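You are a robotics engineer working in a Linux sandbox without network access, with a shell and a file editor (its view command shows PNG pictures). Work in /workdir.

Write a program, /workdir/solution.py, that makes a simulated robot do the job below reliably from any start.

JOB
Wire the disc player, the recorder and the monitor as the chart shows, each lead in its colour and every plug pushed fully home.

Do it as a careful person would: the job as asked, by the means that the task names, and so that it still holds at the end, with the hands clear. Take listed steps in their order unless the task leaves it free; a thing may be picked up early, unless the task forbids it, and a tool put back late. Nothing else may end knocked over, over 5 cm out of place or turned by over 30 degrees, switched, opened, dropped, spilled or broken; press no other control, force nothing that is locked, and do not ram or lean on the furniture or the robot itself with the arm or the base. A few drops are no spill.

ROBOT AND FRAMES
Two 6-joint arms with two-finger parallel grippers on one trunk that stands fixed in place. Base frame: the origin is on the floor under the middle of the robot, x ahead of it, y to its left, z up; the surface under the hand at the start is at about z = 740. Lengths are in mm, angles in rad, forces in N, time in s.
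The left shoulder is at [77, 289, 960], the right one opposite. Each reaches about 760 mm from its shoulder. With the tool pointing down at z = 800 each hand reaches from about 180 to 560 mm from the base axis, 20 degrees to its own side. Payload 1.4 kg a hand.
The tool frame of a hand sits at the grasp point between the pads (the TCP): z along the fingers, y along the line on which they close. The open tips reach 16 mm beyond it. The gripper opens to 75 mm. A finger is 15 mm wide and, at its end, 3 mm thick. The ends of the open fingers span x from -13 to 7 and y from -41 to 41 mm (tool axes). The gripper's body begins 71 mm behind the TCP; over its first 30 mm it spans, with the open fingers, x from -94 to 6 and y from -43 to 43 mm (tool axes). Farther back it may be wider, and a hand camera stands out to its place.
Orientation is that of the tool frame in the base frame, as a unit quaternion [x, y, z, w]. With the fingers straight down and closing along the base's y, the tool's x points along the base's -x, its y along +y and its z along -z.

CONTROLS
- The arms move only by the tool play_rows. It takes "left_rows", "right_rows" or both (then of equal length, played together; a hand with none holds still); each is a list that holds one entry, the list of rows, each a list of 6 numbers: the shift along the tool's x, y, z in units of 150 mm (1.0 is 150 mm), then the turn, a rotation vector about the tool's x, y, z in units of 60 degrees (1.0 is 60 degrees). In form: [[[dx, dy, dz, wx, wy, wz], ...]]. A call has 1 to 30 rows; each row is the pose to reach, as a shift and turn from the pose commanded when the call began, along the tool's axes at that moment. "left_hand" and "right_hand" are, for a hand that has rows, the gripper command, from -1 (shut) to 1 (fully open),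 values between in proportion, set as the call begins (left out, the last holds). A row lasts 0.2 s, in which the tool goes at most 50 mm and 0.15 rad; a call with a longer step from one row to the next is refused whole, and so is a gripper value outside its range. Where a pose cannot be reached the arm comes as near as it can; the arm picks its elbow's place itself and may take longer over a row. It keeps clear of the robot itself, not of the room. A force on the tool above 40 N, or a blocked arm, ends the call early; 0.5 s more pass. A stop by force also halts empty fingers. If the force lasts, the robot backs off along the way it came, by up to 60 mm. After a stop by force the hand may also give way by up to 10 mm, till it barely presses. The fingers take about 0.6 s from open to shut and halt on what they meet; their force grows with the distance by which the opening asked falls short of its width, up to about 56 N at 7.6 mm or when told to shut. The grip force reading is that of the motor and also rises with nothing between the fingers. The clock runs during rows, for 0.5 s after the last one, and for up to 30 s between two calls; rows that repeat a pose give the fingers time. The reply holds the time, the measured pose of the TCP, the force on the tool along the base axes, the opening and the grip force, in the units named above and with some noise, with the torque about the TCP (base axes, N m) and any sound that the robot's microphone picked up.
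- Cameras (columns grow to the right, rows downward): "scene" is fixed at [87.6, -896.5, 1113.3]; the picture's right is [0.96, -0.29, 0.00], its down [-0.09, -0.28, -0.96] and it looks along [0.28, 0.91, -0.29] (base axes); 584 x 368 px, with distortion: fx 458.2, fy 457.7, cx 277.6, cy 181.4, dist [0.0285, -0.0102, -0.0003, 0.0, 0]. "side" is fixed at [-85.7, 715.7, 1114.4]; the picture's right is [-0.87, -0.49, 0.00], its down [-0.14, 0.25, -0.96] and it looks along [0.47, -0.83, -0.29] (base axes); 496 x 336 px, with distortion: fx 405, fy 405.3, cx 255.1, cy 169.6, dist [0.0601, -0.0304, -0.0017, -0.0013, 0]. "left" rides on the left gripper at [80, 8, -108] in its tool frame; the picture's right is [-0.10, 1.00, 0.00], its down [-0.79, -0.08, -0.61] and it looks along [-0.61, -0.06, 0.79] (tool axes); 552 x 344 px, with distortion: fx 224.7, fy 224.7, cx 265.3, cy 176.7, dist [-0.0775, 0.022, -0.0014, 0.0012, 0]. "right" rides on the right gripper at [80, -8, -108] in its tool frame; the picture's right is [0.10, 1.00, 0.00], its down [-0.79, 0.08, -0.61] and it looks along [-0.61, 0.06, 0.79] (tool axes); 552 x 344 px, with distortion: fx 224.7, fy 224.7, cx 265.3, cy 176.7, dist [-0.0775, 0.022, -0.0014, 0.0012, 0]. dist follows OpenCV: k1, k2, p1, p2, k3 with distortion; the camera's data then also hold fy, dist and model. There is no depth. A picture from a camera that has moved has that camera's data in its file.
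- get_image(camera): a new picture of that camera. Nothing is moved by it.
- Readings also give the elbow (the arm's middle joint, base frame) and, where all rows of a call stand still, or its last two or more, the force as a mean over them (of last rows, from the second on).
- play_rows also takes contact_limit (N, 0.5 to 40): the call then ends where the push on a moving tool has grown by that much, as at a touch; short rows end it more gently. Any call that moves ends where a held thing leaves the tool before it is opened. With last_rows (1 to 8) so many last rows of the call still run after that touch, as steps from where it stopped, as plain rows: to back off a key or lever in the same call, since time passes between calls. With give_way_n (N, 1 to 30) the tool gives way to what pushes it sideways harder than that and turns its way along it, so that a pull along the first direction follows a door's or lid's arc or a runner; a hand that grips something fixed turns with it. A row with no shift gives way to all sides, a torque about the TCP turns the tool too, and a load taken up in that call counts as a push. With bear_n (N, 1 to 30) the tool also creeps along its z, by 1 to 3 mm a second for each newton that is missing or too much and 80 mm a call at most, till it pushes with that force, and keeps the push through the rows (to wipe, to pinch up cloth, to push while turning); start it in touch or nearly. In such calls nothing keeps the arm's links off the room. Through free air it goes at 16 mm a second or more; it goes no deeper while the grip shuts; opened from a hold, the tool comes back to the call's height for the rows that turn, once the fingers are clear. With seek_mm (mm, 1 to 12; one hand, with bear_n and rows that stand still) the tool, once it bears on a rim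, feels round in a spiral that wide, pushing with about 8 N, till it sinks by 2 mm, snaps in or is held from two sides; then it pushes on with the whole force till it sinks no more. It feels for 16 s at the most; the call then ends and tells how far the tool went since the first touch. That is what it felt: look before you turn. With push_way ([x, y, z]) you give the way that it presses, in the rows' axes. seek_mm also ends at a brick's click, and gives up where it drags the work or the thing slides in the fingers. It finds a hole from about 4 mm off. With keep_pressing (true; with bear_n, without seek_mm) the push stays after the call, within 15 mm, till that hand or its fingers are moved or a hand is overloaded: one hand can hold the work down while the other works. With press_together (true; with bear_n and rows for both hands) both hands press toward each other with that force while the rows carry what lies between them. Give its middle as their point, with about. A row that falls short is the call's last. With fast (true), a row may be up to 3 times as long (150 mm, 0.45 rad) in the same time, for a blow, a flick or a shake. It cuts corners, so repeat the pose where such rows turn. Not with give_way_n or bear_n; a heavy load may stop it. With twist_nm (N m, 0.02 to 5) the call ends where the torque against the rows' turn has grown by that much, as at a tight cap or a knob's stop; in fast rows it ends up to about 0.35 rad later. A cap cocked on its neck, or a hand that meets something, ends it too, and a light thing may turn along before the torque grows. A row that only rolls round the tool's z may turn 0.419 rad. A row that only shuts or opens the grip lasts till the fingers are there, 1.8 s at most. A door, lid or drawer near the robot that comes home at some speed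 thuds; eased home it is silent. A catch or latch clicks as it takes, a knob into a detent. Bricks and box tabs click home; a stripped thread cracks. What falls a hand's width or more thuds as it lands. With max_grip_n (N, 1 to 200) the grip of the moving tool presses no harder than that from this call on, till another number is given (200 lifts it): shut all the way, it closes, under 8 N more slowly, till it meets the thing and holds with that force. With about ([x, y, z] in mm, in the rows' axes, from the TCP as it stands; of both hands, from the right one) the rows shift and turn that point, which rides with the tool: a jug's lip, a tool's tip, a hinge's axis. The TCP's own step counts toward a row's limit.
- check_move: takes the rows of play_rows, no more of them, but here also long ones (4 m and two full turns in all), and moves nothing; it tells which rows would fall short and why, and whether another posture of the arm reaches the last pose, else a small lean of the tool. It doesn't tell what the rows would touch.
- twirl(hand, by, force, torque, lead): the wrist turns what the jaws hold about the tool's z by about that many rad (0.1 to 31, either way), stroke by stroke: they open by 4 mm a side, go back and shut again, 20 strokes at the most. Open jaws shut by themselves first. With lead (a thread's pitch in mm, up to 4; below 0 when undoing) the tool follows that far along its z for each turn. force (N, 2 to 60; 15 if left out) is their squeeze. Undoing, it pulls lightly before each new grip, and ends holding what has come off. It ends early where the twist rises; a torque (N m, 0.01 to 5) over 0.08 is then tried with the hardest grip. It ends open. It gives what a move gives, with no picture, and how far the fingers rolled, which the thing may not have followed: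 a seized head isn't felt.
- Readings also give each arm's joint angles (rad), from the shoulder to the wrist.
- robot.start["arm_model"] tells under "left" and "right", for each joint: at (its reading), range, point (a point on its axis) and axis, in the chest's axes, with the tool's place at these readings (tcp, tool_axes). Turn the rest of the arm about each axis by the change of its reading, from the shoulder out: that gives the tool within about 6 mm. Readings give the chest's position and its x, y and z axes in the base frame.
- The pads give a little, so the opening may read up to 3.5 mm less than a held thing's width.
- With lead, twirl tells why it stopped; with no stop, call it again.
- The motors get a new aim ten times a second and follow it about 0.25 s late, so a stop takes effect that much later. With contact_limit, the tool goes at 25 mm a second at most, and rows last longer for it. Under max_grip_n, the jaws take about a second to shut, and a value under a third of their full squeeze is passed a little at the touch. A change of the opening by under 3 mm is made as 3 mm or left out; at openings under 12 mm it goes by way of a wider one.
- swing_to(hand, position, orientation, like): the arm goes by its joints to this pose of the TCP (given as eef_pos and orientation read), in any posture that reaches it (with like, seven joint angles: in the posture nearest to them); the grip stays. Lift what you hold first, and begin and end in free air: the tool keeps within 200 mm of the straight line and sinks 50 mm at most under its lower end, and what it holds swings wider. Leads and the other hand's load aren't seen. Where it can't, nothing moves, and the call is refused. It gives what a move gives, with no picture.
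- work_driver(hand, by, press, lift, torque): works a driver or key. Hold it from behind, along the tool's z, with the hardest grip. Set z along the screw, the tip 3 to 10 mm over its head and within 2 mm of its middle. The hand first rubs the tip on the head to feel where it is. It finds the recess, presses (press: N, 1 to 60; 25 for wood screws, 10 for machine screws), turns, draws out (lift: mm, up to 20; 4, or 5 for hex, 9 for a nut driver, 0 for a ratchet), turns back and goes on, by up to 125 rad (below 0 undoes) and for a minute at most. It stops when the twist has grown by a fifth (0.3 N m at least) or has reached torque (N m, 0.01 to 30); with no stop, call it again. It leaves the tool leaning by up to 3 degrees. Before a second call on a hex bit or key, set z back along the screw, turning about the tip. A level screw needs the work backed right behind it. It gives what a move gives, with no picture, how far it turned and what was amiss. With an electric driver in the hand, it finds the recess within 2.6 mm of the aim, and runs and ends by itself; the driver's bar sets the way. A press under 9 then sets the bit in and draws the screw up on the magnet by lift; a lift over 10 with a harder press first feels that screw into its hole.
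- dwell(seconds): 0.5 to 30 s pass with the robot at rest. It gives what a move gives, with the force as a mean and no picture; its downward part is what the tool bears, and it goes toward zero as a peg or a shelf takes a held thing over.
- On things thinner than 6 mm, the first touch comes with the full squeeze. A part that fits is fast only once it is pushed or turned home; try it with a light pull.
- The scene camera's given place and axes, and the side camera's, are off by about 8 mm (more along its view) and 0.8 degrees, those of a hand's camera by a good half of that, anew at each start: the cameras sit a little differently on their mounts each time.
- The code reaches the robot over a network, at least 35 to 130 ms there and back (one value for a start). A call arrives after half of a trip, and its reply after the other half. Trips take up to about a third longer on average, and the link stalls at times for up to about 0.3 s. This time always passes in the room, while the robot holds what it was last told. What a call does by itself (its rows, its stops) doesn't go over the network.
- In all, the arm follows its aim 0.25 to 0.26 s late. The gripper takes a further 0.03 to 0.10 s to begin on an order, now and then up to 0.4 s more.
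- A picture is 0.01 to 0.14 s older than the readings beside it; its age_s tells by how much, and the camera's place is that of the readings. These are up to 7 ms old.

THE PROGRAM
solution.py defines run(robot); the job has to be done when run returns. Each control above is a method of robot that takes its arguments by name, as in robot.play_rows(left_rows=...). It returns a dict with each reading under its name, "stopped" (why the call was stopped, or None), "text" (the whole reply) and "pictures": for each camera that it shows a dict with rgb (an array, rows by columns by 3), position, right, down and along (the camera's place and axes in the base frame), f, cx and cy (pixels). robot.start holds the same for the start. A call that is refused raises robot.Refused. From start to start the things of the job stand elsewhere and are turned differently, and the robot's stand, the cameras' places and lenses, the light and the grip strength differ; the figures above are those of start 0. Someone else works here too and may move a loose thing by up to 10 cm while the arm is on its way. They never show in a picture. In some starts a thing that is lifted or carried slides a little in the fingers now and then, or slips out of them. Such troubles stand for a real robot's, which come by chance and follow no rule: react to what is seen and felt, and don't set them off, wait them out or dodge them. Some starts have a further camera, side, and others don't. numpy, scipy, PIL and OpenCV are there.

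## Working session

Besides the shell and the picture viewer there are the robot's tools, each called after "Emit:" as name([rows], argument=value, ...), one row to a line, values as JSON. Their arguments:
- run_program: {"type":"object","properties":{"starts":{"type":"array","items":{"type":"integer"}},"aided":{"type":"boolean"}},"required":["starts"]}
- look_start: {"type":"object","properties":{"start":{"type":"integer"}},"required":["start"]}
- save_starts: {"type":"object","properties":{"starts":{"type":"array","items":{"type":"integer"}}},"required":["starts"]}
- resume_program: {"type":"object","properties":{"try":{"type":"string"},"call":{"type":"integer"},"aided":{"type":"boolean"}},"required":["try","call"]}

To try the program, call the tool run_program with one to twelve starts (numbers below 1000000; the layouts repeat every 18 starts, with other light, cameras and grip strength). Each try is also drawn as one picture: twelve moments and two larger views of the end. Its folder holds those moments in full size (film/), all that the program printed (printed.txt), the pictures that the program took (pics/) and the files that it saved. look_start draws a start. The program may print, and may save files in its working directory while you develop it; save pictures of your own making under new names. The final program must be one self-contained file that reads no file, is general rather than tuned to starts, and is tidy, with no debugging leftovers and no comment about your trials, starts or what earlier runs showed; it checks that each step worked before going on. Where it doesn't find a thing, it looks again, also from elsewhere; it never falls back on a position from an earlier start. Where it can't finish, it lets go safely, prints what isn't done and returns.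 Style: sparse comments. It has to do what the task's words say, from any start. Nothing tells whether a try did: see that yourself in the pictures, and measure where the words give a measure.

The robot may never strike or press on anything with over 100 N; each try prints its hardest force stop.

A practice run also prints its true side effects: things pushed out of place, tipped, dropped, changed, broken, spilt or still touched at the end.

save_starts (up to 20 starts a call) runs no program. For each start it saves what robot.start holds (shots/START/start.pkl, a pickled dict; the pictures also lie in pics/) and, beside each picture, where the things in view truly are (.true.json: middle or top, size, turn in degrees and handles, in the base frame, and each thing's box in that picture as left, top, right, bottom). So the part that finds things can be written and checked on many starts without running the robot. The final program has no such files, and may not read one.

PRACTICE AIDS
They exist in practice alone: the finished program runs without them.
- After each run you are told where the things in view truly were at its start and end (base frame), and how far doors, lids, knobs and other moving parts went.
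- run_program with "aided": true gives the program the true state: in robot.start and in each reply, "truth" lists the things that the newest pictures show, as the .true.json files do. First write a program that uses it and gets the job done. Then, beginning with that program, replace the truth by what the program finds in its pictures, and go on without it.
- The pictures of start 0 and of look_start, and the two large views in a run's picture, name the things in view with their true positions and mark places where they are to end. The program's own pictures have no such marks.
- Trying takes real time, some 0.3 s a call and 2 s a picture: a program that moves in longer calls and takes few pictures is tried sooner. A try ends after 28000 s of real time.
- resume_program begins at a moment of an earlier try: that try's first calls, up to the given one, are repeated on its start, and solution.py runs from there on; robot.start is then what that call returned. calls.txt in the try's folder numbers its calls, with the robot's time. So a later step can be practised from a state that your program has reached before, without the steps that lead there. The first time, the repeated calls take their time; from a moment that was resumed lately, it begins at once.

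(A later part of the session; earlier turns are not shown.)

```bash
cd /workdir && wc -l w/core.py w/plugs.py w/job.py w/dev.py && cat w/core.py
```

```text
  594 w/core.py
  273 w/plugs.py
  668 w/job.py
   76 w/dev.py
 1611 total
import itertools

import cv2
import numpy as np
from scipy.optimize import least_squares
from scipy.spatial.transform import Rotation

UP = np.array([0., 0., 1.])
JOINTS = [0, 1, 3, 4, 5, 6]


# ---------------------------------------------------------------- geometry

def turn(w):
    return cv2.Rodrigues(np.asarray(w, float))[0]


def turn_of(R):
    return Rotation.from_matrix(R).as_rotvec()


def unit(v):
    return v / np.linalg.norm(v, axis=-1, keepdims=True)


def ahead(yaw):
    return np.array([np.cos(yaw), np.sin(yaw), 0.])


def tool_axes(yaw, pitch):
    """Fingers down, swung by pitch toward the heading yaw."""
    return turn([0, 0, yaw]) @ turn([0, -pitch, 0]) @ np.diag([-1., 1., -1.])


class View:
    """A picture with its lens, the camera's pose and the mask of what the fingers leave free."""

    def __init__(self, pic):
        self.rgb = pic['rgb'].astype(np.float32)
        self.f = np.array([pic['f'], pic.get('fy', pic['f'])])
        self.c = np.array([pic['cx'], pic['cy']])
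        self.dist = np.array(pic.get('dist', np.zeros(5)), float)
        self.p = np.array(pic['position'], float)
        self.R = Rotation.from_matrix(np.array([pic['right'], pic['down'], pic['along']]).T).as_matrix()
        self.free = np.ones(self.rgb.shape[:2], np.float32)

    def pixels(self, X, pose=None):
        p, R = pose or (self.p, self.R)
        X = (X - p) @ R
        depth = np.maximum(X[..., 2], .4 * np.hypot(X[..., 0], X[..., 1]) + 1e-6)
        x, y = X[..., 0] / depth, X[..., 1] / depth
        k1, k2, p1, p2, k3 = self.dist
        r2 = x * x + y * y
        d = 1 + r2 * (k1 + r2 * (k2 + r2 * k3))
        return np.stack([x * d + 2 * p1 * x * y + p2 * (r2 + 2 * x * x),
                         y * d + 2 * p2 * x * y + p1 * (r2 + 2 * y * y)], -1) * self.f + self.c

    def sample(self, X, image=None):
        at = self.pixels(X).astype(np.float32)
        return (cv2.remap(self.rgb if image is None else image, at, None, cv2.INTER_LINEAR),
                cv2.remap(self.free, at, None, cv2.INTER_LINEAR))


# ---------------------------------------------------------------- the front panels

INK = {'yellow': (205, 165, 35), 'white': (205, 205, 205), 'red': (185, 40, 35), 'black': (115, 130, 142)}
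WORD_WIDTH = {'VIDEO': 24.5, 'AUDIO': 25.5, 'LEFT': 19.5, 'RIGHT': 24.5, 'ANT': 16.3, 'IN': 7.6, 'OUT': 16.5}
SOCKET_HEIGHT = 45.
DOTS = 2.


class Panel:
    """A drawing of a front panel: u runs right and v up from its first socket, in mm."""

    def __init__(self, name, face, ink, span, title, vent, sockets):
        self.name, self.span, self.sockets = name, span, sockets
        self.corner = np.array([span[0] - 10, 50])
        s = 8
        image = np.empty((100 * s, (span[1] - span[0] + 20) * s, 3), np.float32)
        image[:] = face

        def at(u, v):
            return int((u - self.corner[0]) * s), int((self.corner[1] - v) * s)

        def write(text, u, v, width, height):
            m = np.zeros((160, 110 * len(text)), np.uint8)
            cv2.putText(m, text, (10, 120), cv2.FONT_HERSHEY_SIMPLEX, 4, 255, 17)
            x, y, w, h = cv2.boundingRect(m)
            m = cv2.resize(m[y:y + h, x:x + w], (int(width * s), int(height * s)), interpolation=cv2.INTER_AREA)
            x, y = at(u - width / 2, v + height / 2)
            part = image[y:y + m.shape[0], x:x + m.shape[1]]
            part += m[..., None] / 255 * (ink - part)

        self.marks = []
        for label, (u, colour) in sockets.items():
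            hole = 3.1 if colour == 'black' else 2.1
            for r, shade in ((9, INK[colour]), (5, face), (hole + .8, (100, 102, 105)), (hole, (25, 25, 28))):
                cv2.circle(image, at(u, 0), int(r * s), shade, -1)
            for word, v in zip(label.split(), (22.5, 13.9)):
                write(word, u, v, WORD_WIDTH[word], 5.6)
            self.marks += [(u, 0, 11, 10.5), (u, 18, 14, 8)]
        u, v, width = title
        write(name, u, v, width, 7.4)
        self.marks += [(u + k * width / 4, v, width / 4 + 2, 6) for k in (-1, 1)]
        if vent:
            for u in vent[0] + 6 * np.arange(12) - 33:
                cv2.rectangle(image, at(u - 1.2, vent[1] + 7), at(u + 1.2, vent[1] - 7), (30, 30, 30), -1)
            self.marks += [(vent[0] + k * 27, vent[1], 13, 9) for k in (-1, 1)]
        self.image = cv2.resize(image, None, fx=DOTS / s, fy=DOTS / s, interpolation=cv2.INTER_AREA)

    def cut(self, mark, blur):
        """The drawing around a mark, and the (u, v) of its first pixel."""
        u, v, a, b = mark
        x, y = int((u - a - self.corner[0]) * DOTS), int((self.corner[1] - v - b) * DOTS)
        part = self.image[y - 6:y + int(2 * b * DOTS) + 6, x - 6:x + int(2 * a * DOTS) + 6]
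        part = cv2.GaussianBlur(part, (0, 0), blur[0] * DOTS, sigmaY=blur[1] * DOTS)[6:-6, 6:-6]
        return part, self.corner + np.array([x + .5, -y - .5]) / DOTS


PANELS = [
    Panel('DISC PLAYER', (130, 134, 140), (35, 35, 38), (-120, 114), (-79.6, -28.4, 74), (73.7, -28.7),
          {'VIDEO OUT': (0, 'yellow'), 'LEFT OUT': (40, 'white'), 'RIGHT OUT': (80, 'red')}),
    Panel('RECORDER', (32, 38, 48), (190, 190, 190), (-33, 333), (4.4, -26.6, 55), None,
          {'VIDEO IN': (0, 'yellow'), 'LEFT IN': (40, 'white'), 'RIGHT IN': (80, 'red'), 'ANT IN': (145, 'black'),
           'VIDEO OUT': (210, 'yellow'), 'AUDIO OUT': (250, 'white'), 'ANT OUT': (295, 'black')}),
    Panel('MONITOR', (175, 165, 140), (40, 38, 35), (-24, 191), (5.7, -28.6, 48), (154, -28.7),
          {'ANT IN': (0, 'black'), 'VIDEO IN': (42, 'yellow'), 'AUDIO IN': (82, 'white'), 'VIDEO OUT': (140, 'yellow')}),
]


def on_panel(place, u, v):
    x, y, yaw, z = place
    u, v = np.broadcast_arrays(u, v)
    return np.stack([x + u * np.sin(yaw), y - u * np.cos(yaw), z + v], -1)


def likeness(image, free, pattern, least=.55):
    """Normalised colour correlation over the free pixels only."""
    def corr(a, b):
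        return cv2.matchTemplate(np.ascontiguousarray(a), np.ascontiguousarray(b), cv2.TM_CCORR)

    one = np.ones(pattern.shape[:2], np.float32)
    n = np.maximum(corr(free, one), 1e-3)
    image, pattern = image - image.mean((0, 1)), pattern - pattern.mean((0, 1))
    seen = image * free[..., None]
    both, a, b = corr(seen, pattern), corr((seen * image).sum(2), one), corr(free, (pattern ** 2).sum(2))
    for k in range(3):
        sa, sb = corr(seen[..., k], one), corr(free, pattern[..., k])
        both, a, b = both - sa * sb / n, a - sa * sa / n, b - sb * sb / n
    return np.where(n > least * one.size, both / np.sqrt(np.maximum(a, n) * np.maximum(b, n)), -1)


def match_marks(view, d, place, margin):
    """Rings and print of panel d, found near where place puts them: (d, u, v, pixel, score)."""
    found, m = [], int(margin * DOTS)
    for mark in PANELS[d].marks:
        u, v = mark[:2]
        px = view.pixels(on_panel(place, u + np.array([0, 1, 0]), v + np.array([0, 0, 1])))
        scale = np.linalg.norm(px[1:] - px[0], axis=1)
        if scale.min() < .3 or (px[0] < 0).any() or (px[0] > view.free.shape[::-1]).any():
            continue
        pattern, first = PANELS[d].cut(mark, .7 / scale)
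        h, w = pattern.shape[:2]
        image, free = view.sample(on_panel(place, *np.meshgrid(first[0] + np.arange(-m, w + m) / DOTS,
                                                               first[1] - np.arange(-m, h + m) / DOTS)))
        if free.mean() < .2:
            continue
        score = likeness(image, free, pattern)
        j, i = np.unravel_index(score.argmax(), score.shape)
        if not (0 < min(i, j) and max(i, j) < 2 * m) or score[j, i] < .7 or score[j - 1:j + 2, i - 1:i + 2].min() < 0:
            continue
        di, dj = ((a - c) / 2 / min(a - 2 * b + c, -1e-9) for a, b, c in (score[j, i - 1:i + 2], score[j - 1:j + 2, i]))
        pixel = view.pixels(on_panel(place, u + (i + di - m) / DOTS, v - (j + dj - m) / DOTS))
        found.append((d, u, v, pixel, score[j, i]))
    return found


def socket_candidates(view, d, z):
    """The best-looking spots for each socket of panel d anywhere in the picture: (score, u, point)."""
    U, V = np.meshgrid(np.arange(-450., 450), np.arange(90., -90, -1))
    best = {}
    for x in (465, 510, 560, 615):
        k = (x - view.p[0]) / (520 - view.p[0])
        place = (x, view.p[1], 0, view.p[2] + (z - view.p[2]) * k)
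        image, free = view.sample(on_panel(place, U, V))
        for u, _ in PANELS[d].sockets.values():
            pattern = cv2.resize(PANELS[d].cut((u, 7.5, 14, 18.5), (1, 1.2))[0], None, fx=1 / DOTS, fy=1 / DOTS)
            score = cv2.matchTemplate(image, pattern, cv2.TM_CCOEFF_NORMED)
            score *= cv2.erode(free, np.ones((15, 15)))[26:26 + score.shape[0], 14:14 + score.shape[1]]
            for _ in range(2):
                j, i = np.unravel_index(score.argmax(), score.shape)
                best.setdefault(u, []).append((score[j, i], u, on_panel(place, U[j, i] + 13.5, V[j, i] - 25.5)))
                score[max(j - 12, 0):j + 12, max(i - 12, 0):i + 12] = 0
    out = []
    for spots in best.values():
        kept = []
        for spot in sorted(spots, key=lambda s: -s[0]):
            if spot[0] > .55 and all(np.linalg.norm(view.pixels(spot[2]) - view.pixels(k[2])) > 6 for k in kept):
                kept.append(spot)
        out += kept[:2]
    return out


# ---------------------------------------------------------------- the fingers in the hand's picture

# Tool frame, y counted from the pad's face: the outer edge on the camera's side, and the pad's far edge.
FINGER_BACK = np.array([(9, 2.55, 8.8), (9, 6.7, -14.2), (9, 12.2, -27.2), (9, 18.5, -42.2), (9, 22.3, -52.2),
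                        (9, 22.6, -59.2)])
FINGER_FRONT = np.array([(-9.5, 0, 7.8), (-17.7, 0, -2.2), (-29.7, .5, -17.2), (-43.4, 1.5, -32.2)])
FINGER_TIP = np.array([9, 1, 12.4])


def finger_points(points, side, width):
    return (points + [0, width / 2, 0]) * [1, side, 1]


def fit_mount(views, mount):
    """The camera's true pose on the hand, from the outline of the fingers in (view, opening) pairs."""
    def pose(x):
        return mount[0] + x[:3], mount[1] @ turn(x[3:] / 100)

    outlines = []
    for view, width in views:
        spots = []
        for side in (-1, 1):
            for line, out in ((FINGER_BACK, side), (FINGER_FRONT, -side))[:1 + (width > 50)]:
                line = finger_points(line, side, width)
                spots += [(a + (b - a) * t, b - a, (0, out, 0)) for a, b in zip(line, line[1:])
                          for t in (.1, .3, .5, .7, .9)]
            spots += [(finger_points(FINGER_TIP, side, width), (0, 1, 0), (0, 0, 1))] * 4
        outlines.append((view, cv2.GaussianBlur(view.rgb, (0, 0), .7).max(2), *map(np.array, zip(*spots))))
    x = np.zeros(6)
    for reach in (20, 14, 9, 6, 4, 3, 2):
        edges = []
        for view, grey, X, along, out in outlines:
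            p = view.pixels(X, pose(x))
            normal = unit(view.pixels(X + unit(along), pose(x)) - p)[:, ::-1] * [1, -1]
            normal *= np.sign(((view.pixels(X + out, pose(x)) - p) * normal).sum(1))[:, None]
            s = np.arange(-reach - 1, reach + 1.01, .25)
            line = cv2.remap(grey, (p[:, None] + normal[:, None] * s[:, None]).astype(np.float32), None, cv2.INTER_LINEAR)
            rise, inside = line[:, 8:] - line[:, :-8], line[:, :-8]
            k = (rise / (inside + 5) / (1 + np.maximum(inside - 60, 0) / 10)).argmax(1)
            rise = rise * (abs(np.arange(rise.shape[1]) - k[:, None]) < 8)
            top = np.maximum(rise - .7 * rise.max(1, keepdims=True), 0) + 1e-9
            edges.append((view, X, normal, p + normal * (top @ s[4:-4] / top.sum(1))[:, None],
                          np.clip(rise.max(1) / 25, 0, 1)))

        def misfit(x):
            r = np.concatenate([((v.pixels(X, pose(x)) - e) * n).sum(1) * w for v, X, n, e, w in edges])
            c = .25 * reach
            return np.r_[np.sign(r) * c * np.sqrt(np.log1p((r / c) ** 2)) / .5, x / [4, 4, 4, .5, .5, .5]]

        fit = least_squares(misfit, x, method='lm', diff_step=None)
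        x = fit.x
    weight = np.concatenate([e[4] for e in edges])
    return pose(x), np.average(abs(fit.fun[:-6]) < 1.2 * weight, weights=weight)


def finger_mask(view, mount, width):
    mask = np.zeros(view.free.shape, np.uint8)

    def fill(points):
        cv2.fillConvexPoly(mask, cv2.convexHull(np.round(view.pixels(points, mount)).astype(np.int32)), 1)

    back = np.vstack([FINGER_TIP, FINGER_BACK, (9, 23, -72)])
    front = np.array([(0, 0, 12.4), (-9, 0, 8.8), (-27, 0, -14.2), (-39, 0, -27.2), (-52, 0, -42.2), (-65, 0, -52.2),
                      (-80, 0, -59.2), (-90, 0, -72)])
    for side in (-1, 1):
        for k in range(len(back) - 1):
            fill(finger_points(np.vstack([back[k:k + 2], back[k:k + 2] * [1, 0, 1], front[k:k + 2]]), side, width))
    fill(np.array([(x, y, z) for x in (9, -90) for y in (-50, 50) for z in (-62, -105)]))
    return 1 - cv2.dilate(mask, np.ones((3, 3))).astype(np.float32)


# ---------------------------------------------------------------- one arm

STIFFNESS = np.array([80., 80, 80, 10, 10, 10])  # N m a radian
BENDING = np.array([.0022, .0008, .0005, .005, .005, .005])  # radians a N m that the readings don't show
HAND = np.array([(x, y, z) for x in (-94, 6) for y in (-43, 43) for z in (-71, -101)]
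                + [(x, y, -108) for x in (60, 100) for y in (-35, 35)] + [(9, -35, -45), (9, 35, -45)])
STAND = np.array([180, 440, 890])  # the corner of the robot's own stand


class Arm:
    """Kinematics and joint-level control of one arm through the rows of play_rows."""

    def __init__(self, robot, side):
        self.robot, self.side, self.sign = robot, side, 1 if side == 'left' else -1
        start, model = robot.start, robot.start['arm_model'][side]
        chest, axes = np.array(start['chest position']), np.array(start['chest axes']).T
        self.zero, self.limits = np.array(model['at'])[JOINTS], np.array(model['range'])[JOINTS]
        self.points = np.array(model['point'])[JOINTS] @ axes.T + chest
        self.axes = unit(np.array(model['axis'])[JOINTS] @ axes.T)
        self.home = axes @ model['tcp'] + chest, Rotation.from_matrix(axes @ np.array(model['tool_axes']).T).as_matrix()
        self.q, self.play = self.zero.copy(), np.zeros(6)
        self.order = self.q.copy()
        self.lag = np.array([[[-1., -1, -1, -1, -1, -1], [1, 1, 1, 1, 1, 1]],
                             [[-1, -1.2, -1.6, -1, -.7, -1], [1, 1, 1, 1, 1, 1]]])  # fast and slow, each way
        self.mounts, self.mount, self.other = [], None, None
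        self.snapped = False
        self.read(start)

    def chain(self, q):
        """The tool's pose, and each joint's point and axis."""
        R, t, points, axes = np.eye(3), np.zeros(3), [], []
        for point, axis, angle in zip(self.points, self.axes, q - self.zero):
            points.append(R @ point + t)
            axes.append(R @ axis)
            R = R @ turn(axis * angle)
            t = points[-1] - R @ point
        return R @ self.home[0] + t, R @ self.home[1], np.array(points), np.array(axes)

    def jacobian(self, q, point=np.zeros(3)):
        p, R, points, axes = self.chain(q)
        return np.vstack([np.cross(axes, p + R @ point - points).T, axes.T])

    def solve(self, p, R, q, model=None):
        for _ in range(15):
            p1, R1 = (model or self.chain)(q)[:2]
            J = self.jacobian(q) * np.repeat([1, 200], 3)[:, None]
            step = np.linalg.solve(J.T @ J + np.eye(6), J.T @ np.r_[p - p1, 200 * turn_of(R @ R1.T)])
            q = q + step * min(1, .4 / (abs(step).max() + 1e-12))
            if abs(step).max() < 1e-4:
                break
        return q

    def weight(self, q):
        """The rough torque of gravity on each joint, N m."""
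        p, R, points, axes = self.chain(q)
        masses = np.array([0, 1.4, 1., .45, .4, .75])
        centres = np.array([points[0], points[1:3].mean(0), points[2:4].mean(0), points[4], points[5],
                            p + R @ [-35, 0, -90]])
        return np.array([axes[j] @ np.cross(masses[j:] @ (centres[j:] - points[j]), -9.81e-3 * UP) for j in range(6)])

    def slack(self, q):
        """How far an order must lead each joint to overcome its friction."""
        return np.array([.007, .002, .002, .013, .013, .012]) + np.array([0, .0019, .0026, .004, 0, 0]) * abs(self.weight(q))

    def told_mount(self, view, p, R):
        """The camera's pose on the hand as the robot believes it to be."""
        self.mounts.append(np.r_[(view.p - p) @ R, turn_of(R.T @ view.R)])
        mount = np.median(self.mounts, 0)
        return mount[:3], turn(mount[3:])

    def read(self, reply):
        self.width = reply[self.side + '_width']
        self.arrive(np.array(reply[self.side + '_joint angles'])[JOINTS])

    def arrive(self, q):
        self.play = np.clip(self.play + (q - self.q) / .0035, -1, 1)
        self.q = q

    def send(self, orders, opening=None):
        """Play joint orders as rows; steps that are too long are split."""
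        path = [self.order]
        for q in np.clip(orders, *(self.limits + [.01, -.01]).T):
            (p0, R0), (p1, R1) = self.chain(path[-1])[:2], self.chain(q)[:2]
            n = int(max(np.linalg.norm(p1 - p0) / 44, np.linalg.norm(turn_of(R0.T @ R1)) / .13)) + 1
            path += list(np.linspace(path[-1], q, n + 1)[1:])
        options = {} if opening is None else {self.side + '_hand': float(np.clip(opening / 37.55 - 1, -1, 1))}
        for k in range(1, len(path), 30):
            p0, R0 = self.chain(self.order)[:2]
            rows = [np.r_[(p - p0) @ R0 / 150, turn_of(R0.T @ R) * 3 / np.pi].tolist()
                    for p, R, _, _ in map(self.chain, path[k:k + 30])]
            reply = self.robot.play_rows(**{self.side + '_rows': [rows]}, **options)
            self.read(reply)
            self.snapped |= 'snap' in reply['text']
            self.order = path[k:k + 30][-1]
            if reply['stopped']:
                self.other.read(reply)
                self.order, self.other.order = self.q, self.other.q
                return False
            if 'out of reach' in reply['text']:
                self.read(self.robot.play_rows(**{self.side + '_rows': [[[0] * 6] * 3]}))
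                self.order = self.q + self.lead(self.q, self.play)
                return False
        return True

    def lead(self, q, way, slow=1):
        return np.where(way > 0, self.lag[slow, 1], self.lag[slow, 0]) * self.slack(q)

    def follow(self, path, slow, opening=None, rest=1, learn=True):
        """Go through joint positions, leading each joint by its friction, which is learnt in free air."""
        lead, way, last, orders = self.order - self.q, np.zeros(6), self.q, []
        for q in path:
            moves = abs(q - last) > 6e-4
            way[moves] = np.sign(q - last)[moves]
            last = np.where(moves, q, last)
            orders.append(q + np.where(way == 0, lead, self.lead(q, way, slow)))
        done = self.send(orders + orders[-1:] * rest, opening)
        if done and learn:
            felt = (self.order - self.q) / self.slack(self.q)
            for k, s in enumerate((-1, 1)):
                self.lag[slow, k] += .6 * (way == s) * (s * np.clip(s * felt, -.5, 2.8) - self.lag[slow, k])
        return done

    def creep(self, path):
        """Short steps in which each joint keeps its present lead, unless it turns round."""
        way = path[-1] - self.q
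        lead = np.where(way * self.play > 0, self.order - self.q, self.lead(self.q, way))
        self.send([np.where(abs(way) > 5e-4, q + lead, self.order) for q in path + path[-1:]])

    def reaches(self, p, R, model):
        """The margin, in rad, by which the arm can take this pose."""
        heading = np.arctan2(*(p - self.points[0])[1::-1]) * self.axes[0, 2]
        q = self.solve(p, R, self.solve(p, R, np.array([heading, .6, 1.2, .4, 1.57, 0])), model)
        told, axes = self.chain(q)[:2]
        if np.linalg.norm(model(q)[0] - p) > 1 or (abs(told + HAND @ axes.T) < STAND).all(1).any():
            return -1.
        return min((q - self.limits[:, 0] - [0, 0, .45, 0, 0, 0]).min(), (self.limits[:, 1] - q).min())


# ---------------------------------------------------------------- where things truly are

class World:
    """A Kalman filter over the panels' places and the errors of both arms, fed by the hand cameras."""

    # offsets, play, sag, base tilt, mount, and what remains of the camera's pose
    ARM_SPREAD = np.r_[.025, .02, .025, .05, .05, .05, [.003] * 6, .001, .001, .002, .01, .01, .003, .012, .012,
                       [2.5] * 3, [.007] * 3, [.7] * 3, [.004] * 3]

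    def __init__(self):
        self.x = np.r_[520, 280, 0, 520, 150, 0, 520, -230, 0, 740 + SOCKET_HEIGHT, np.zeros(64)]
        self.P = np.diag(np.r_[[60, 300, .2] * 3, 1.5, self.ARM_SPREAD, self.ARM_SPREAD] ** 2)
        self.known = [False] * 3
        self.seen_at = {}

    @property
    def table(self):
        return self.x[9] - SOCKET_HEIGHT

    def place(self, d, x=None):
        x = self.x if x is None else x
        return (*x[3 * d:3 * d + 3], x[9])

    def socket(self, d, label):
        return on_panel(self.place(d), PANELS[d].sockets[label][0], 0.), ahead(self.place(d)[2])

    def clearance(self, X):
        """How far points lie in front of the row of devices."""
        corners = np.array([on_panel(self.place(d), u, 0.) for d in range(3) for u in PANELS[d].span])
        corners = corners[np.argsort(corners[:, 1])]
        beyond = np.maximum(np.maximum(corners[0, 1] - X[..., 1], X[..., 1] - corners[-1, 1]), 0)
        return np.interp(X[..., 1], corners[:, 1], corners[:, 0]) - X[..., 0] + beyond

    @staticmethod
    def part(arm):
        return slice(10, 42) if arm.side == 'left' else slice(42, 74)

    def calibrated(self, arm):
        return self.P.diagonal()[self.part(arm)][:6].max() < .03 ** 2

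    def camera(self, arm, q, x=None, slopes=False):
        e = (self.x if x is None else x)[self.part(arm)]
        weight = arm.weight(q)
        p, R, points, axes = arm.chain(q + e[:6] + e[6:12] * arm.play + e[12:18] * weight)
        tilt, rest, base = turn([*e[18:20], 0]), turn(e[29:32]), arm.points[0]
        tcp = base + tilt @ (p - base) + e[26:29]
        R = rest @ tilt @ R
        p, Rc = tcp + R @ (arm.mount[0] + e[20:23]), R @ arm.mount[1] @ turn(e[23:26])
        if not slopes:
            return p, Rc

        def about(axes, point):
            return np.vstack([np.cross(axes, p - point).T, axes.T])

        joints, zero = about(axes, points), np.zeros((3, 3))
        return (p, Rc), np.hstack([joints, joints * arm.play, joints * weight, about(np.eye(3)[:2], base),
                                   np.vstack([R, zero]), np.vstack([zero, Rc]), np.vstack([np.eye(3), zero]),
                                   about(np.eye(3), tcp)])

    def tool(self, arm, q=None):
        p, R = self.camera(arm, arm.q if q is None else q)
        R = R @ arm.mount[1].T
        return p - R @ arm.mount[0], R

    def age(self, arm, doubt=1.):
        """Forget the remainder of the last picture as the arm moves on."""
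        moved = abs(arm.q - self.seen_at.get(arm.side, arm.q + 1)).max()
        self.seen_at[arm.side] = arm.q
        keep = .85 * np.exp(-moved / .15)
        k = np.arange(74)[self.part(arm)][26:]
        self.x[k] *= keep
        self.P[k] *= keep
        self.P[:, k] *= keep
        self.P[k, k] += (1 - keep ** 2) * (doubt * self.ARM_SPREAD[26:]) ** 2
        self.P[range(9), range(9)] += np.tile([.1, .1, .0004], 3) ** 2

    def update(self, arm, view, marks, guess=None, noise=.3):
        """The state and covariance that the marks lead to, and which marks agree with it."""
        x = self.x.copy() if guess is None else guess
        d, u, v, seen, score = map(np.array, zip(*marks))
        rows = np.arange(len(d))
        for soft in (30, 10, 4, 2, 1.2, 1):
            pose, slopes = self.camera(arm, arm.q, x, True)
            yaw = x[3 * d + 2]
            X = on_panel((x[3 * d], x[3 * d + 1], yaw, x[9]), u, v)
            px = view.pixels(X, pose)
            G = np.stack([view.pixels(X + e * .01, pose) - px for e in np.eye(3)], -1) * 100
            H = np.zeros((len(d), 2, 74))
            H[rows, :, 3 * d], H[rows, :, 3 * d + 1], H[:, :, 9] = G[..., 0], G[..., 1], G[..., 2]
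            H[rows, :, 3 * d + 2] = G[..., 0] * (u * np.cos(yaw))[:, None] + G[..., 1] * (u * np.sin(yaw))[:, None]
            H[:, :, self.part(arm)] = np.concatenate([-G, np.cross(G, (X - pose[0])[:, None])], -1) @ slopes
            miss = np.linalg.norm(seen - px, axis=1)
            spread = noise * np.where(v == 0, 1, 1.4) * (1 + 5 * np.maximum(.9 - score, 0))
            H = H.reshape(-1, 74)
            S = H @ self.P @ H.T + np.diag(np.repeat(spread ** 2 * (1 + (miss / soft) ** 2) ** 2, 2))
            gain = np.linalg.solve(S, H @ self.P).T
            x = self.x + gain @ ((seen - px).ravel() + H @ (x - self.x))
        P = self.P - gain @ H @ self.P
        return x, (P + P.T) / 2, miss < 1.3

    def track(self, arm, view, panels, x=None, margins=(6,)):
        """Match the panels' marks and fit the state to them, without adopting it."""
        x, P, marks = self.x if x is None else x, self.P, []
        for margin in margins:
            view.p, view.R = self.camera(arm, arm.q, x)
            marks = [m for d in panels for m in match_marks(view, d, self.place(d, x), margin)]
            if len(marks) < 2:
                return self.x, self.P, []
            x, P, good = self.update(arm, view, marks, x.copy())
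            marks = list(itertools.compress(marks, good))
        return x, P, marks

    def search(self, arm, view, d):
        """Look for panel d anywhere in the picture."""
        view.p, view.R = self.camera(arm, arm.q)
        pairs = []
        for a, b in itertools.combinations(socket_candidates(view, d, self.x[9]), 2):
            gap = (a[2] - view.p) / (a[2] - view.p)[0] - (b[2] - view.p) / (b[2] - view.p)[0]
            if a[1] != b[1] and abs(gap[2]) < .35 * abs(gap[1]) and 400 < view.p[0] + (b[1] - a[1]) / gap[1] < 700:
                pairs.append((a[0] + b[0], (b[1] - a[1]) / gap[1],
                              [(d, s[1], 0, view.pixels(s[2]), 1) for s in (a, b)], a))
        best = None
        for _, depth, marks, a in sorted(pairs, key=lambda p: -p[0])[:6]:
            x = self.x.copy()
            spot = view.p + (a[2] - view.p) / (a[2] - view.p)[0] * depth
            x[3 * d:3 * d + 3] = spot[0], spot[1] + a[1], 0
            eye = view.p, view.R
            x = self.update(arm, view, marks, x, 1.)[0]
            x, P, marks = self.track(arm, view, [d], x, (10, 6, 3))
            view.p, view.R = eye
            worth = sum(m[4] > .8 for m in marks)
            if worth >= 6 and (best is None or worth > best[0]):
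                best = worth, x, P
        if best:
            _, self.x, self.P = best
            self.known[d] = True
        return bool(best)

    def loosen(self, d, by):
        """Allow for device d having slid."""
        k = np.arange(3 * d, 3 * d + 3)
        self.P[k, k] += (by * np.array([1, .5, .003])) ** 2

    def missing(self, view, d):
        """Whether panel d should show in the picture, but does not."""
        X = on_panel(self.place(d), *np.array(PANELS[d].marks)[:, :2].T)
        due = (view.sample(X[None])[1][0] > .5) & (np.linalg.norm(X - view.p, axis=1) < 430)
        return due.sum() >= max(5 * sum(mark[0] == d for mark in view.marks), 6)

    def recover(self, arm, view, d):
        """Find panel d again after it has slid."""
        before, best = self.P.copy(), (None, None, [])
        self.loosen(d, 35)
        for shift in ((0, 0), (-30, 0), (30, 0), (0, 20), (0, -20), (-60, 0), (60, 0)):
            x = self.x.copy()
            x[3 * d:3 * d + 2] += shift
            best = max(best, self.track(arm, view, [d], x, (22, 8, 3)), key=lambda fit: sum(m[4] > .8 for m in fit[2]))
        found = sum(mark[4] > .8 for mark in best[2]) >= 5
        if found:
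            self.x, self.P, view.marks = best
        elif not self.search(arm, view, d):
            self.P = before
        view.p, view.R = self.camera(arm, arm.q)
        return self.P is not before

    def observe(self, arm, view, doubt=1., search=False):
        """Take in a hand picture; afterwards the view has its true pose and the marks that were seen."""
        self.age(arm, doubt)
        view.marks = []
        panels = [d for d in range(3) if self.known[d]]
        if search and not self.calibrated(arm):
            for d in (1, 0, 2):
                self.search(arm, view, d)
        else:
            x, P, marks = self.track(arm, view, panels, margins=(12, 4) if search or doubt > 1 else (5,))
            if len(marks) >= 2:
                self.x, self.P = x, P
            for d in range(3):
                if search and not self.known[d]:
                    self.search(arm, view, d)
            view.marks = marks
        view.p, view.R = self.camera(arm, arm.q)
```

```bash
cd /workdir && cat w/plugs.py
```

```text
from core import *

# ---------------------------------------------------------------- the plugs

RADIUS, HALF_BODY = 6.5, 13.
TIP = {'yellow': 31., 'white': 31., 'red': 31., 'black': 27.}
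TIP_SHOWS = {'yellow': -.5, 'white': -.5, 'red': -.5, 'black': 1.5}  # where its edge appears in a hand's picture
COLOURS = ('yellow', 'white', 'red', 'black')


class Plug:
    def __init__(self, colour, centre, yaw=0., worth=0.):
        self.colour, self.centre, self.yaw, self.worth = colour, centre, (yaw + np.pi) % (2 * np.pi) - np.pi, worth
        self.view, self.cable = None, []

    def become(self, other):
        self.centre, self.yaw, self.view = other.centre, other.yaw, other.view
        self.cable = trace(self)

    def points(self, along, left=0., up=0.):
        return (self.centre + np.multiply.outer(along, ahead(self.yaw))
                + np.multiply.outer(left, ahead(self.yaw + np.pi / 2)) + np.multiply.outer(up, UP))


def strength(rgb, colour):
    """A channel in which a plug of this colour stands out."""
    r, g, b = np.moveaxis(rgb, -1, 0)
    return {'yellow': (r + g) / 2 - b, 'red': r - (g + b) / 2, 'white': np.minimum(r, b), 'black': -np.maximum(r, b)}[colour]


def rays(view):
    h, w = view.free.shape
    px = np.stack(np.meshgrid(np.arange(w), np.arange(h)), -1).reshape(-1, 1, 2).astype(np.float32)
    K = np.array([[view.f[0], 0, view.c[0]], [0, view.f[1], view.c[1]], [0, 0, 1]])
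    xy = cv2.undistortPoints(px, K, view.dist).reshape(h, w, 2)
    return np.dstack([xy, np.ones((h, w))]) @ view.R.T


def colour_maps(view):
    """How much each pixel looks like each colour of lead, judged against the blue of the table."""
    log = np.log(cv2.GaussianBlur(view.rgb, (0, 0), .7) + 8)
    warm = log[..., 0] - log[..., 2]
    below = (rays(view)[..., 2] < -.3) & (view.free > 0)
    if below.sum() < 500:
        below = view.free > 0
    blue = below & (warm < np.percentile(warm[below], 15) + .12)
    weight = cv2.blur(blue.astype(np.float32), (91, 91))[..., None]
    table = (cv2.blur(log * blue[..., None], (91, 91)) + .02 * np.median(log[blue], 0)) / (weight + .02)
    r, g, b = np.moveaxis(log - table, -1, 0)

    def above(x, level, soft):
        return np.clip((x - level) / soft + .5, 0, 1).astype(np.float32)

    return {'yellow': above(g - b, .65, .4) * above(g, -.8, .3) * above(g - r, -.75, .2),
            'red': above(r - g, .62, .4),
            'white': above(r - b, .3, .15) * above(b, -.45, .2) * above(r, .12, .25) * above(b - g, -.5, .2),
            'black': above(r - b, .1, .2) * above(-b, .68, .3) * above(-r, .2, .2),
            'table': above(b - r, -.3, .15) * above(b, -.9, .3) * above(-r, -.45, .2)}


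def plug_outline(eye, centre, axis):
    """Points on the outline of a plug's body and sleeve, and the outward direction at each."""
    sight = unit(centre - eye)
    n = unit(np.cross(axis, sight))
    m = np.cross(n, axis)
    m *= -np.sign((m @ sight) * (axis @ sight) + 1e-9)
    spots = []
    for side in (n, -n):
        spots += [(axis * s + side * RADIUS, side) for s in (-10, -6, -2, 2, 6, 10)]
        for angle in (.15, .45, .75):
            out = m * np.cos(angle) + side * np.sin(angle)
            spots.append((axis * HALF_BODY + out * RADIUS, out + axis * .5))
        for angle in (.9, 1.1):
            out = -m * np.cos(angle) + side * np.sin(angle)
            spots.append((-axis * HALF_BODY + out * RADIUS, out - axis * .5))
        spots += [(axis * s + side * (3 + (s + 25) * .11), side) for s in (-24, -22)]
    X, out = map(np.array, zip(*spots))
    return centre + X, out


def fit_plug(view, colour, centre, yaw):
    """Fit a lying plug to its outline. Gives its centre, its heading and the share of the outline that fits."""
    def outline(x):
        return plug_outline(view.p, centre + [x[0], x[1], 0], ahead(yaw + x[2]))

    channel = cv2.GaussianBlur(strength(view.rgb, colour), (0, 0), .6)
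    x, spread = np.zeros(3), np.array([5, 5, .2])
    for reach in (3., 2., 1.2):
        X, out = outline(x)
        p = view.pixels(X)
        normal = unit(view.pixels(X + out) - p)
        scale = view.f[0] / ((centre - view.p) @ view.R[:, 2])
        s = np.arange(-1, 1.01, .04) * (max(reach * scale, 1.5) + 1)
        at = (p[:, None] + normal[:, None] * s[:, None]).astype(np.float32)
        line = cv2.remap(channel, at, None, cv2.INTER_LINEAR)
        k = max(int(round(1 / (s[1] - s[0]))), 1)
        drop = line[:, :-2 * k] - line[:, 2 * k:]
        best = drop.argmax(1)
        top = np.maximum(drop - .7 * drop.max(1, keepdims=True), 0) * (abs(np.arange(drop.shape[1]) - best[:, None]) <= 2 * k) + 1e-9
        edge = p + normal * (top @ s[k:-k] / top.sum(1))[:, None]
        seen = cv2.remap(view.free, at[:, 25:26], None, cv2.INTER_LINEAR)[:, 0] > .5
        weight = np.clip(drop.max(1) / max(.6 * np.median(drop.max(1)), 8), 0, 1) * seen

        def misfit(x):
            r = ((view.pixels(outline(x)[0]) - edge) * normal).sum(1) * weight
            c = max(.3 * reach * scale, .5)
            return np.r_[np.sign(r) * c * np.sqrt(np.log1p((r / c) ** 2)) / .4, x / spread]

        fit = least_squares(misfit, x + 1e-3, method='lm', x_scale=spread, max_nfev=60)
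        x = fit.x
    r = abs(fit.fun[:len(weight)]) * .4
    good = (weight > .5) & (r < weight * max(.7 * scale, .6))
    return centre + [x[0], x[1], 0], yaw + x[2], good.sum() / max(seen.sum(), .7 * len(seen))


def lying_plugs(view, world, colours, near=None, reach=450., heading=None):
    """The plugs on the table, within reach of a point and roughly of one heading if these are given."""
    maps, z, found = view.maps, world.table + RADIUS, []
    c = view.p if near is None else near
    X = np.stack(np.broadcast_arrays(*np.meshgrid(c[0] + np.arange(-reach, reach, 1.5),
                                                  c[1] + np.arange(-reach, reach, 1.5)), z), -1)
    room = (world.clearance(X) > 6) & (np.linalg.norm(X - view.p, axis=-1) < 2.4 * (view.p[2] - z))
    inner = np.array([(s, t) for s in (-11, -5, 0, 5, 10) for t in (-4, 0, 4)] + [(-17, 0), (-21, 0), (-25, 0), (-29, 0)] * 2)
    outer = np.array([(s, t) for s in (-8, 0, 8) for t in (-10, 10)] + [(-30, -7), (-30, 7), (27, 0), (30, 0), (33, 0), (36, 0)])
    ring = np.array([ahead(a) * r for a in np.arange(0, 6.2, .3) for r in (22, 32)])
    flanks = np.array([[(s, side * t) for s in range(-20, 21, 5) for t in range(14, 40, 4)] for side in (-1, 1)])
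    shifts = np.array([(s, t) for s in (-9, -6, -3, 0, 3, 6, 9) for t in (-2, 0, 2)])
    yaws = np.radians(np.arange(-180, 180, 7.5)) if heading is None else heading + np.radians(np.arange(-35, 36, 5))
    A = np.array([[ahead(y), ahead(y + np.pi / 2)] for y in yaws])
    for colour in colours:
        seen = maps[colour] * view.free
        crossed = np.maximum(seen, .6 * view.free * np.max([maps[other] for other in COLOURS], 0))
        mass = cv2.GaussianBlur(view.sample(X, seen)[0] * room, (0, 0), 3.5)
        peaks = np.argwhere((mass == cv2.dilate(mass, np.ones((5, 5)))) & (mass > .45))
        tries = []
        for j, i in sorted(peaks, key=lambda k: -mass[tuple(k)])[:40]:
            table, free = view.sample(X[j, i] + ring[None], maps['table'])
            if (table * free).sum() < .4 * free.sum():
                continue
            centres = X[j, i] + shifts @ A
            inside, outside = (view.sample((centres[:, :, None] + (k @ A)[:, None]).reshape(-1, len(k), 3), m)[0].mean(1)
                               for k, m in ((inner, crossed), (outer, seen)))
            k = (inside - outside).argmax()
            centre = centres.reshape(-1, 3)[k]
            beside = centre + flanks @ A[k // len(shifts)]
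            table = view.sample(beside, np.maximum(maps['table'], 1 - view.free))[0]
            if np.maximum(table, world.clearance(beside) < 6).mean(1).min() > .25:
                tries.append(((inside - outside)[k], centre, yaws[k // len(shifts)]))
        kept = []
        for score, centre, yaw in sorted(tries, key=lambda t: -t[0]):
            if score < .55 or any(np.linalg.norm(centre - k.centre) < 12 for k in kept):
                continue
            *fitted, quality = fit_plug(view, colour, centre, yaw)
            if quality > .5:
                centre, yaw = fitted
            if all(np.linalg.norm(centre - k.centre) > 11 for k in kept):
                steep = (view.p[2] - z) / np.linalg.norm(centre - view.p)
                kept.append(Plug(colour, centre, yaw, quality * score ** 3 * steep))
                kept[-1].view = view
        found += kept
    return found


def merged(plugs):
    """One entry for each plug from several pictures, the best seen first."""
    out = []
    for plug in sorted(plugs, key=lambda p: -p.worth):
        same = [p for p in out if p.colour == plug.colour and np.linalg.norm(p.centre - plug.centre) < 20]
        if same:
            same[0].worth += plug.worth
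        else:
            out.append(plug)
    return sorted(out, key=lambda p: -p.worth)


def pairings(plugs, count):
    """The ways to take so many pairs from the plugs."""
    if count == 0:
        yield []
    for i, j in itertools.combinations(range(len(plugs) * bool(count)), 2):
        for rest in pairings(plugs[i + 1:j] + plugs[j + 1:], count - 1):
            yield [[plugs[i], plugs[j]]] + rest


def unlike_ends(a, b):
    """How little two plugs look like the ends of one lead that lies in a U."""
    return (min(abs(np.linalg.norm(a.centre - b.centre) - 80) / 40, 3) + .5 * (1 - np.cos(a.yaw - b.yaw))
            + 4 / (1 + 5 * a.worth) + 4 / (1 + 5 * b.worth))


def fouling(plug, views, colours):
    """The area of other cables that all the near views show where the fingertips will grip."""
    along, left = (k.reshape(1, -1) for k in np.meshgrid(np.arange(-11., 12), np.r_[-16:-7, 8:17]))
    X = plug.points(along, left, np.array([[-4.5], [0], [4]]))
    seen = [np.max([view.sample(X, view.maps[colour] * view.free)[0] * (abs(left) > 11 * (colour == plug.colour))
                    for colour in colours], 0) for view in views]
    return (np.min(seen, 0) > .5).sum(1).max()


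def trace(plug):
    """The cable behind a lying plug, as places to grip 5 mm apart."""
    if plug.view is None:
        return []
    ridge = cv2.morphologyEx(strength(plug.view.rgb, plug.colour), cv2.MORPH_TOPHAT, np.ones((11, 11))) * plug.view.free
    level = max(plug.view.sample(plug.points(np.arange(-32., -23)[None], np.arange(-3., 4)[:, None]), ridge)[0].max(0).mean(), 10)
    ridge = np.clip((ridge / level - .2) / .55, 0, 1)
    spot, yaw, found = plug.points(-26.), plug.yaw, []
    bends = np.linspace(-.45, .45, 19)
    for _ in range(30):
        yaws = yaw + bends[:, None, None] + bends[::3, None] * np.arange(5) * .6
        arcs = spot - 5 * np.cumsum(np.stack([np.cos(yaws), np.sin(yaws), 0 * yaws], -1), -2)
        seen = plug.view.sample(arcs.reshape(-1, 5, 3) - UP * 4, ridge)[0].reshape(yaws.shape)
        score = (seen @ [.3, .25, .2, .15, .1]).max(1) - .5 * bends ** 2
        if score.max() < .35:
            break
        yaw += bends[score.argmax()]
        spot = spot - 5 * ahead(yaw)
        found.append(Plug(plug.colour, spot, yaw))
    return found


def crowding(plug, points):
    """From 0 to 1: how surely one of the points lies where the fingertips would grip."""
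    along, left = (abs((points - plug.centre) @ ahead(plug.yaw + a)) for a in (0, np.pi / 2))
    return np.clip((20 - np.maximum(along + 5, left).min(initial=99)) / 5, 0, 1)


def within(loop, point):
    """From 0 to 1: how surely the point lies within the loop."""
    return np.clip(.5 + cv2.pointPolygonTest(loop[:, :2].astype(np.float32), point[:2].tolist(), True) / 50, 0, 1)


def trail(plug, spot, shift):
    """Where a spot on the cable and its plug come to lie when the spot is drawn along the table."""
    first = rod = plug.centre - spot.centre
    for _ in range(10):
        rod = unit(rod - shift / 10) * np.linalg.norm(first)
    swing = np.arctan2(np.cross(first, rod)[2], first @ rod)
    return (Plug(plug.colour, spot.centre + shift, spot.yaw + swing),
            Plug(plug.colour, spot.centre + shift + rod, plug.yaw + swing))


def free_shifts(view, world, plug, obstacles):
    """Ways from the plug to where shut fingers come down clear of cables and these points, the best first."""
    steps = np.arange(-60, 61, 2.)
    along, across = np.meshgrid(steps, steps)
    shifts = along[..., None] * ahead(plug.yaw) + across[..., None] * ahead(plug.yaw + np.pi / 2)
    busy = np.zeros(along.shape)
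    for height in np.arange(8, 46, 3):
        X = plug.centre + shifts + UP * height
        behind = view.p + (X - view.p) * (view.p[2] - plug.centre[2]) / (view.p[2] - X[..., 2:])
        s, t = ((behind - plug.centre) @ ahead(plug.yaw + a) for a in (0, np.pi / 2))
        table, free = view.sample(X, view.maps['table'])
        own = (abs(t) < 10 + .2 * np.maximum(-s - 25, 0)) & (s < 37)
        busy = np.maximum(busy, (1 - table) * (free > .99) * ~own * (world.clearance(behind) > 8))
    busy = busy > .65
    for point in obstacles:
        busy |= np.linalg.norm((plug.centre + shifts - point)[..., :2], axis=-1) < 5
    gap = 2 * np.minimum(cv2.distanceTransform(np.uint8(~busy), cv2.DIST_L2, 3), 50)
    cost = (np.hypot(along, across) + .3 * along + 12 * np.maximum(12 - gap, 0)
            + 5 * np.maximum(min(world.clearance(plug.centre), 40) - world.clearance(plug.centre + shifts), 0))
    return shifts.reshape(-1, 3)[cost.ravel().argsort()]


def tip_error(view, mount, tip, axis):
    """How far the tip of a held plug lies from where it is believed, across the line of sight; None if unclear."""
    sight = unit(tip - mount[0])
    up = unit(axis - sight * (axis @ sight))
    s = np.arange(-14, 12, .25)
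    X = tip + s[:, None, None] * up + np.linspace(-3, 3, 7)[:, None] * np.cross(up, sight)
    table = cv2.remap(view.maps['table'], view.pixels(X, mount).astype(np.float32), None, cv2.INTER_LINEAR).mean(1)
    edges = np.array([table[k:k + 10].mean() - table[k - 16:k].mean() for k in range(16, len(s) - 10)])
    return (s[edges.argmax() + 16], up) if edges.max() > .55 else None
```

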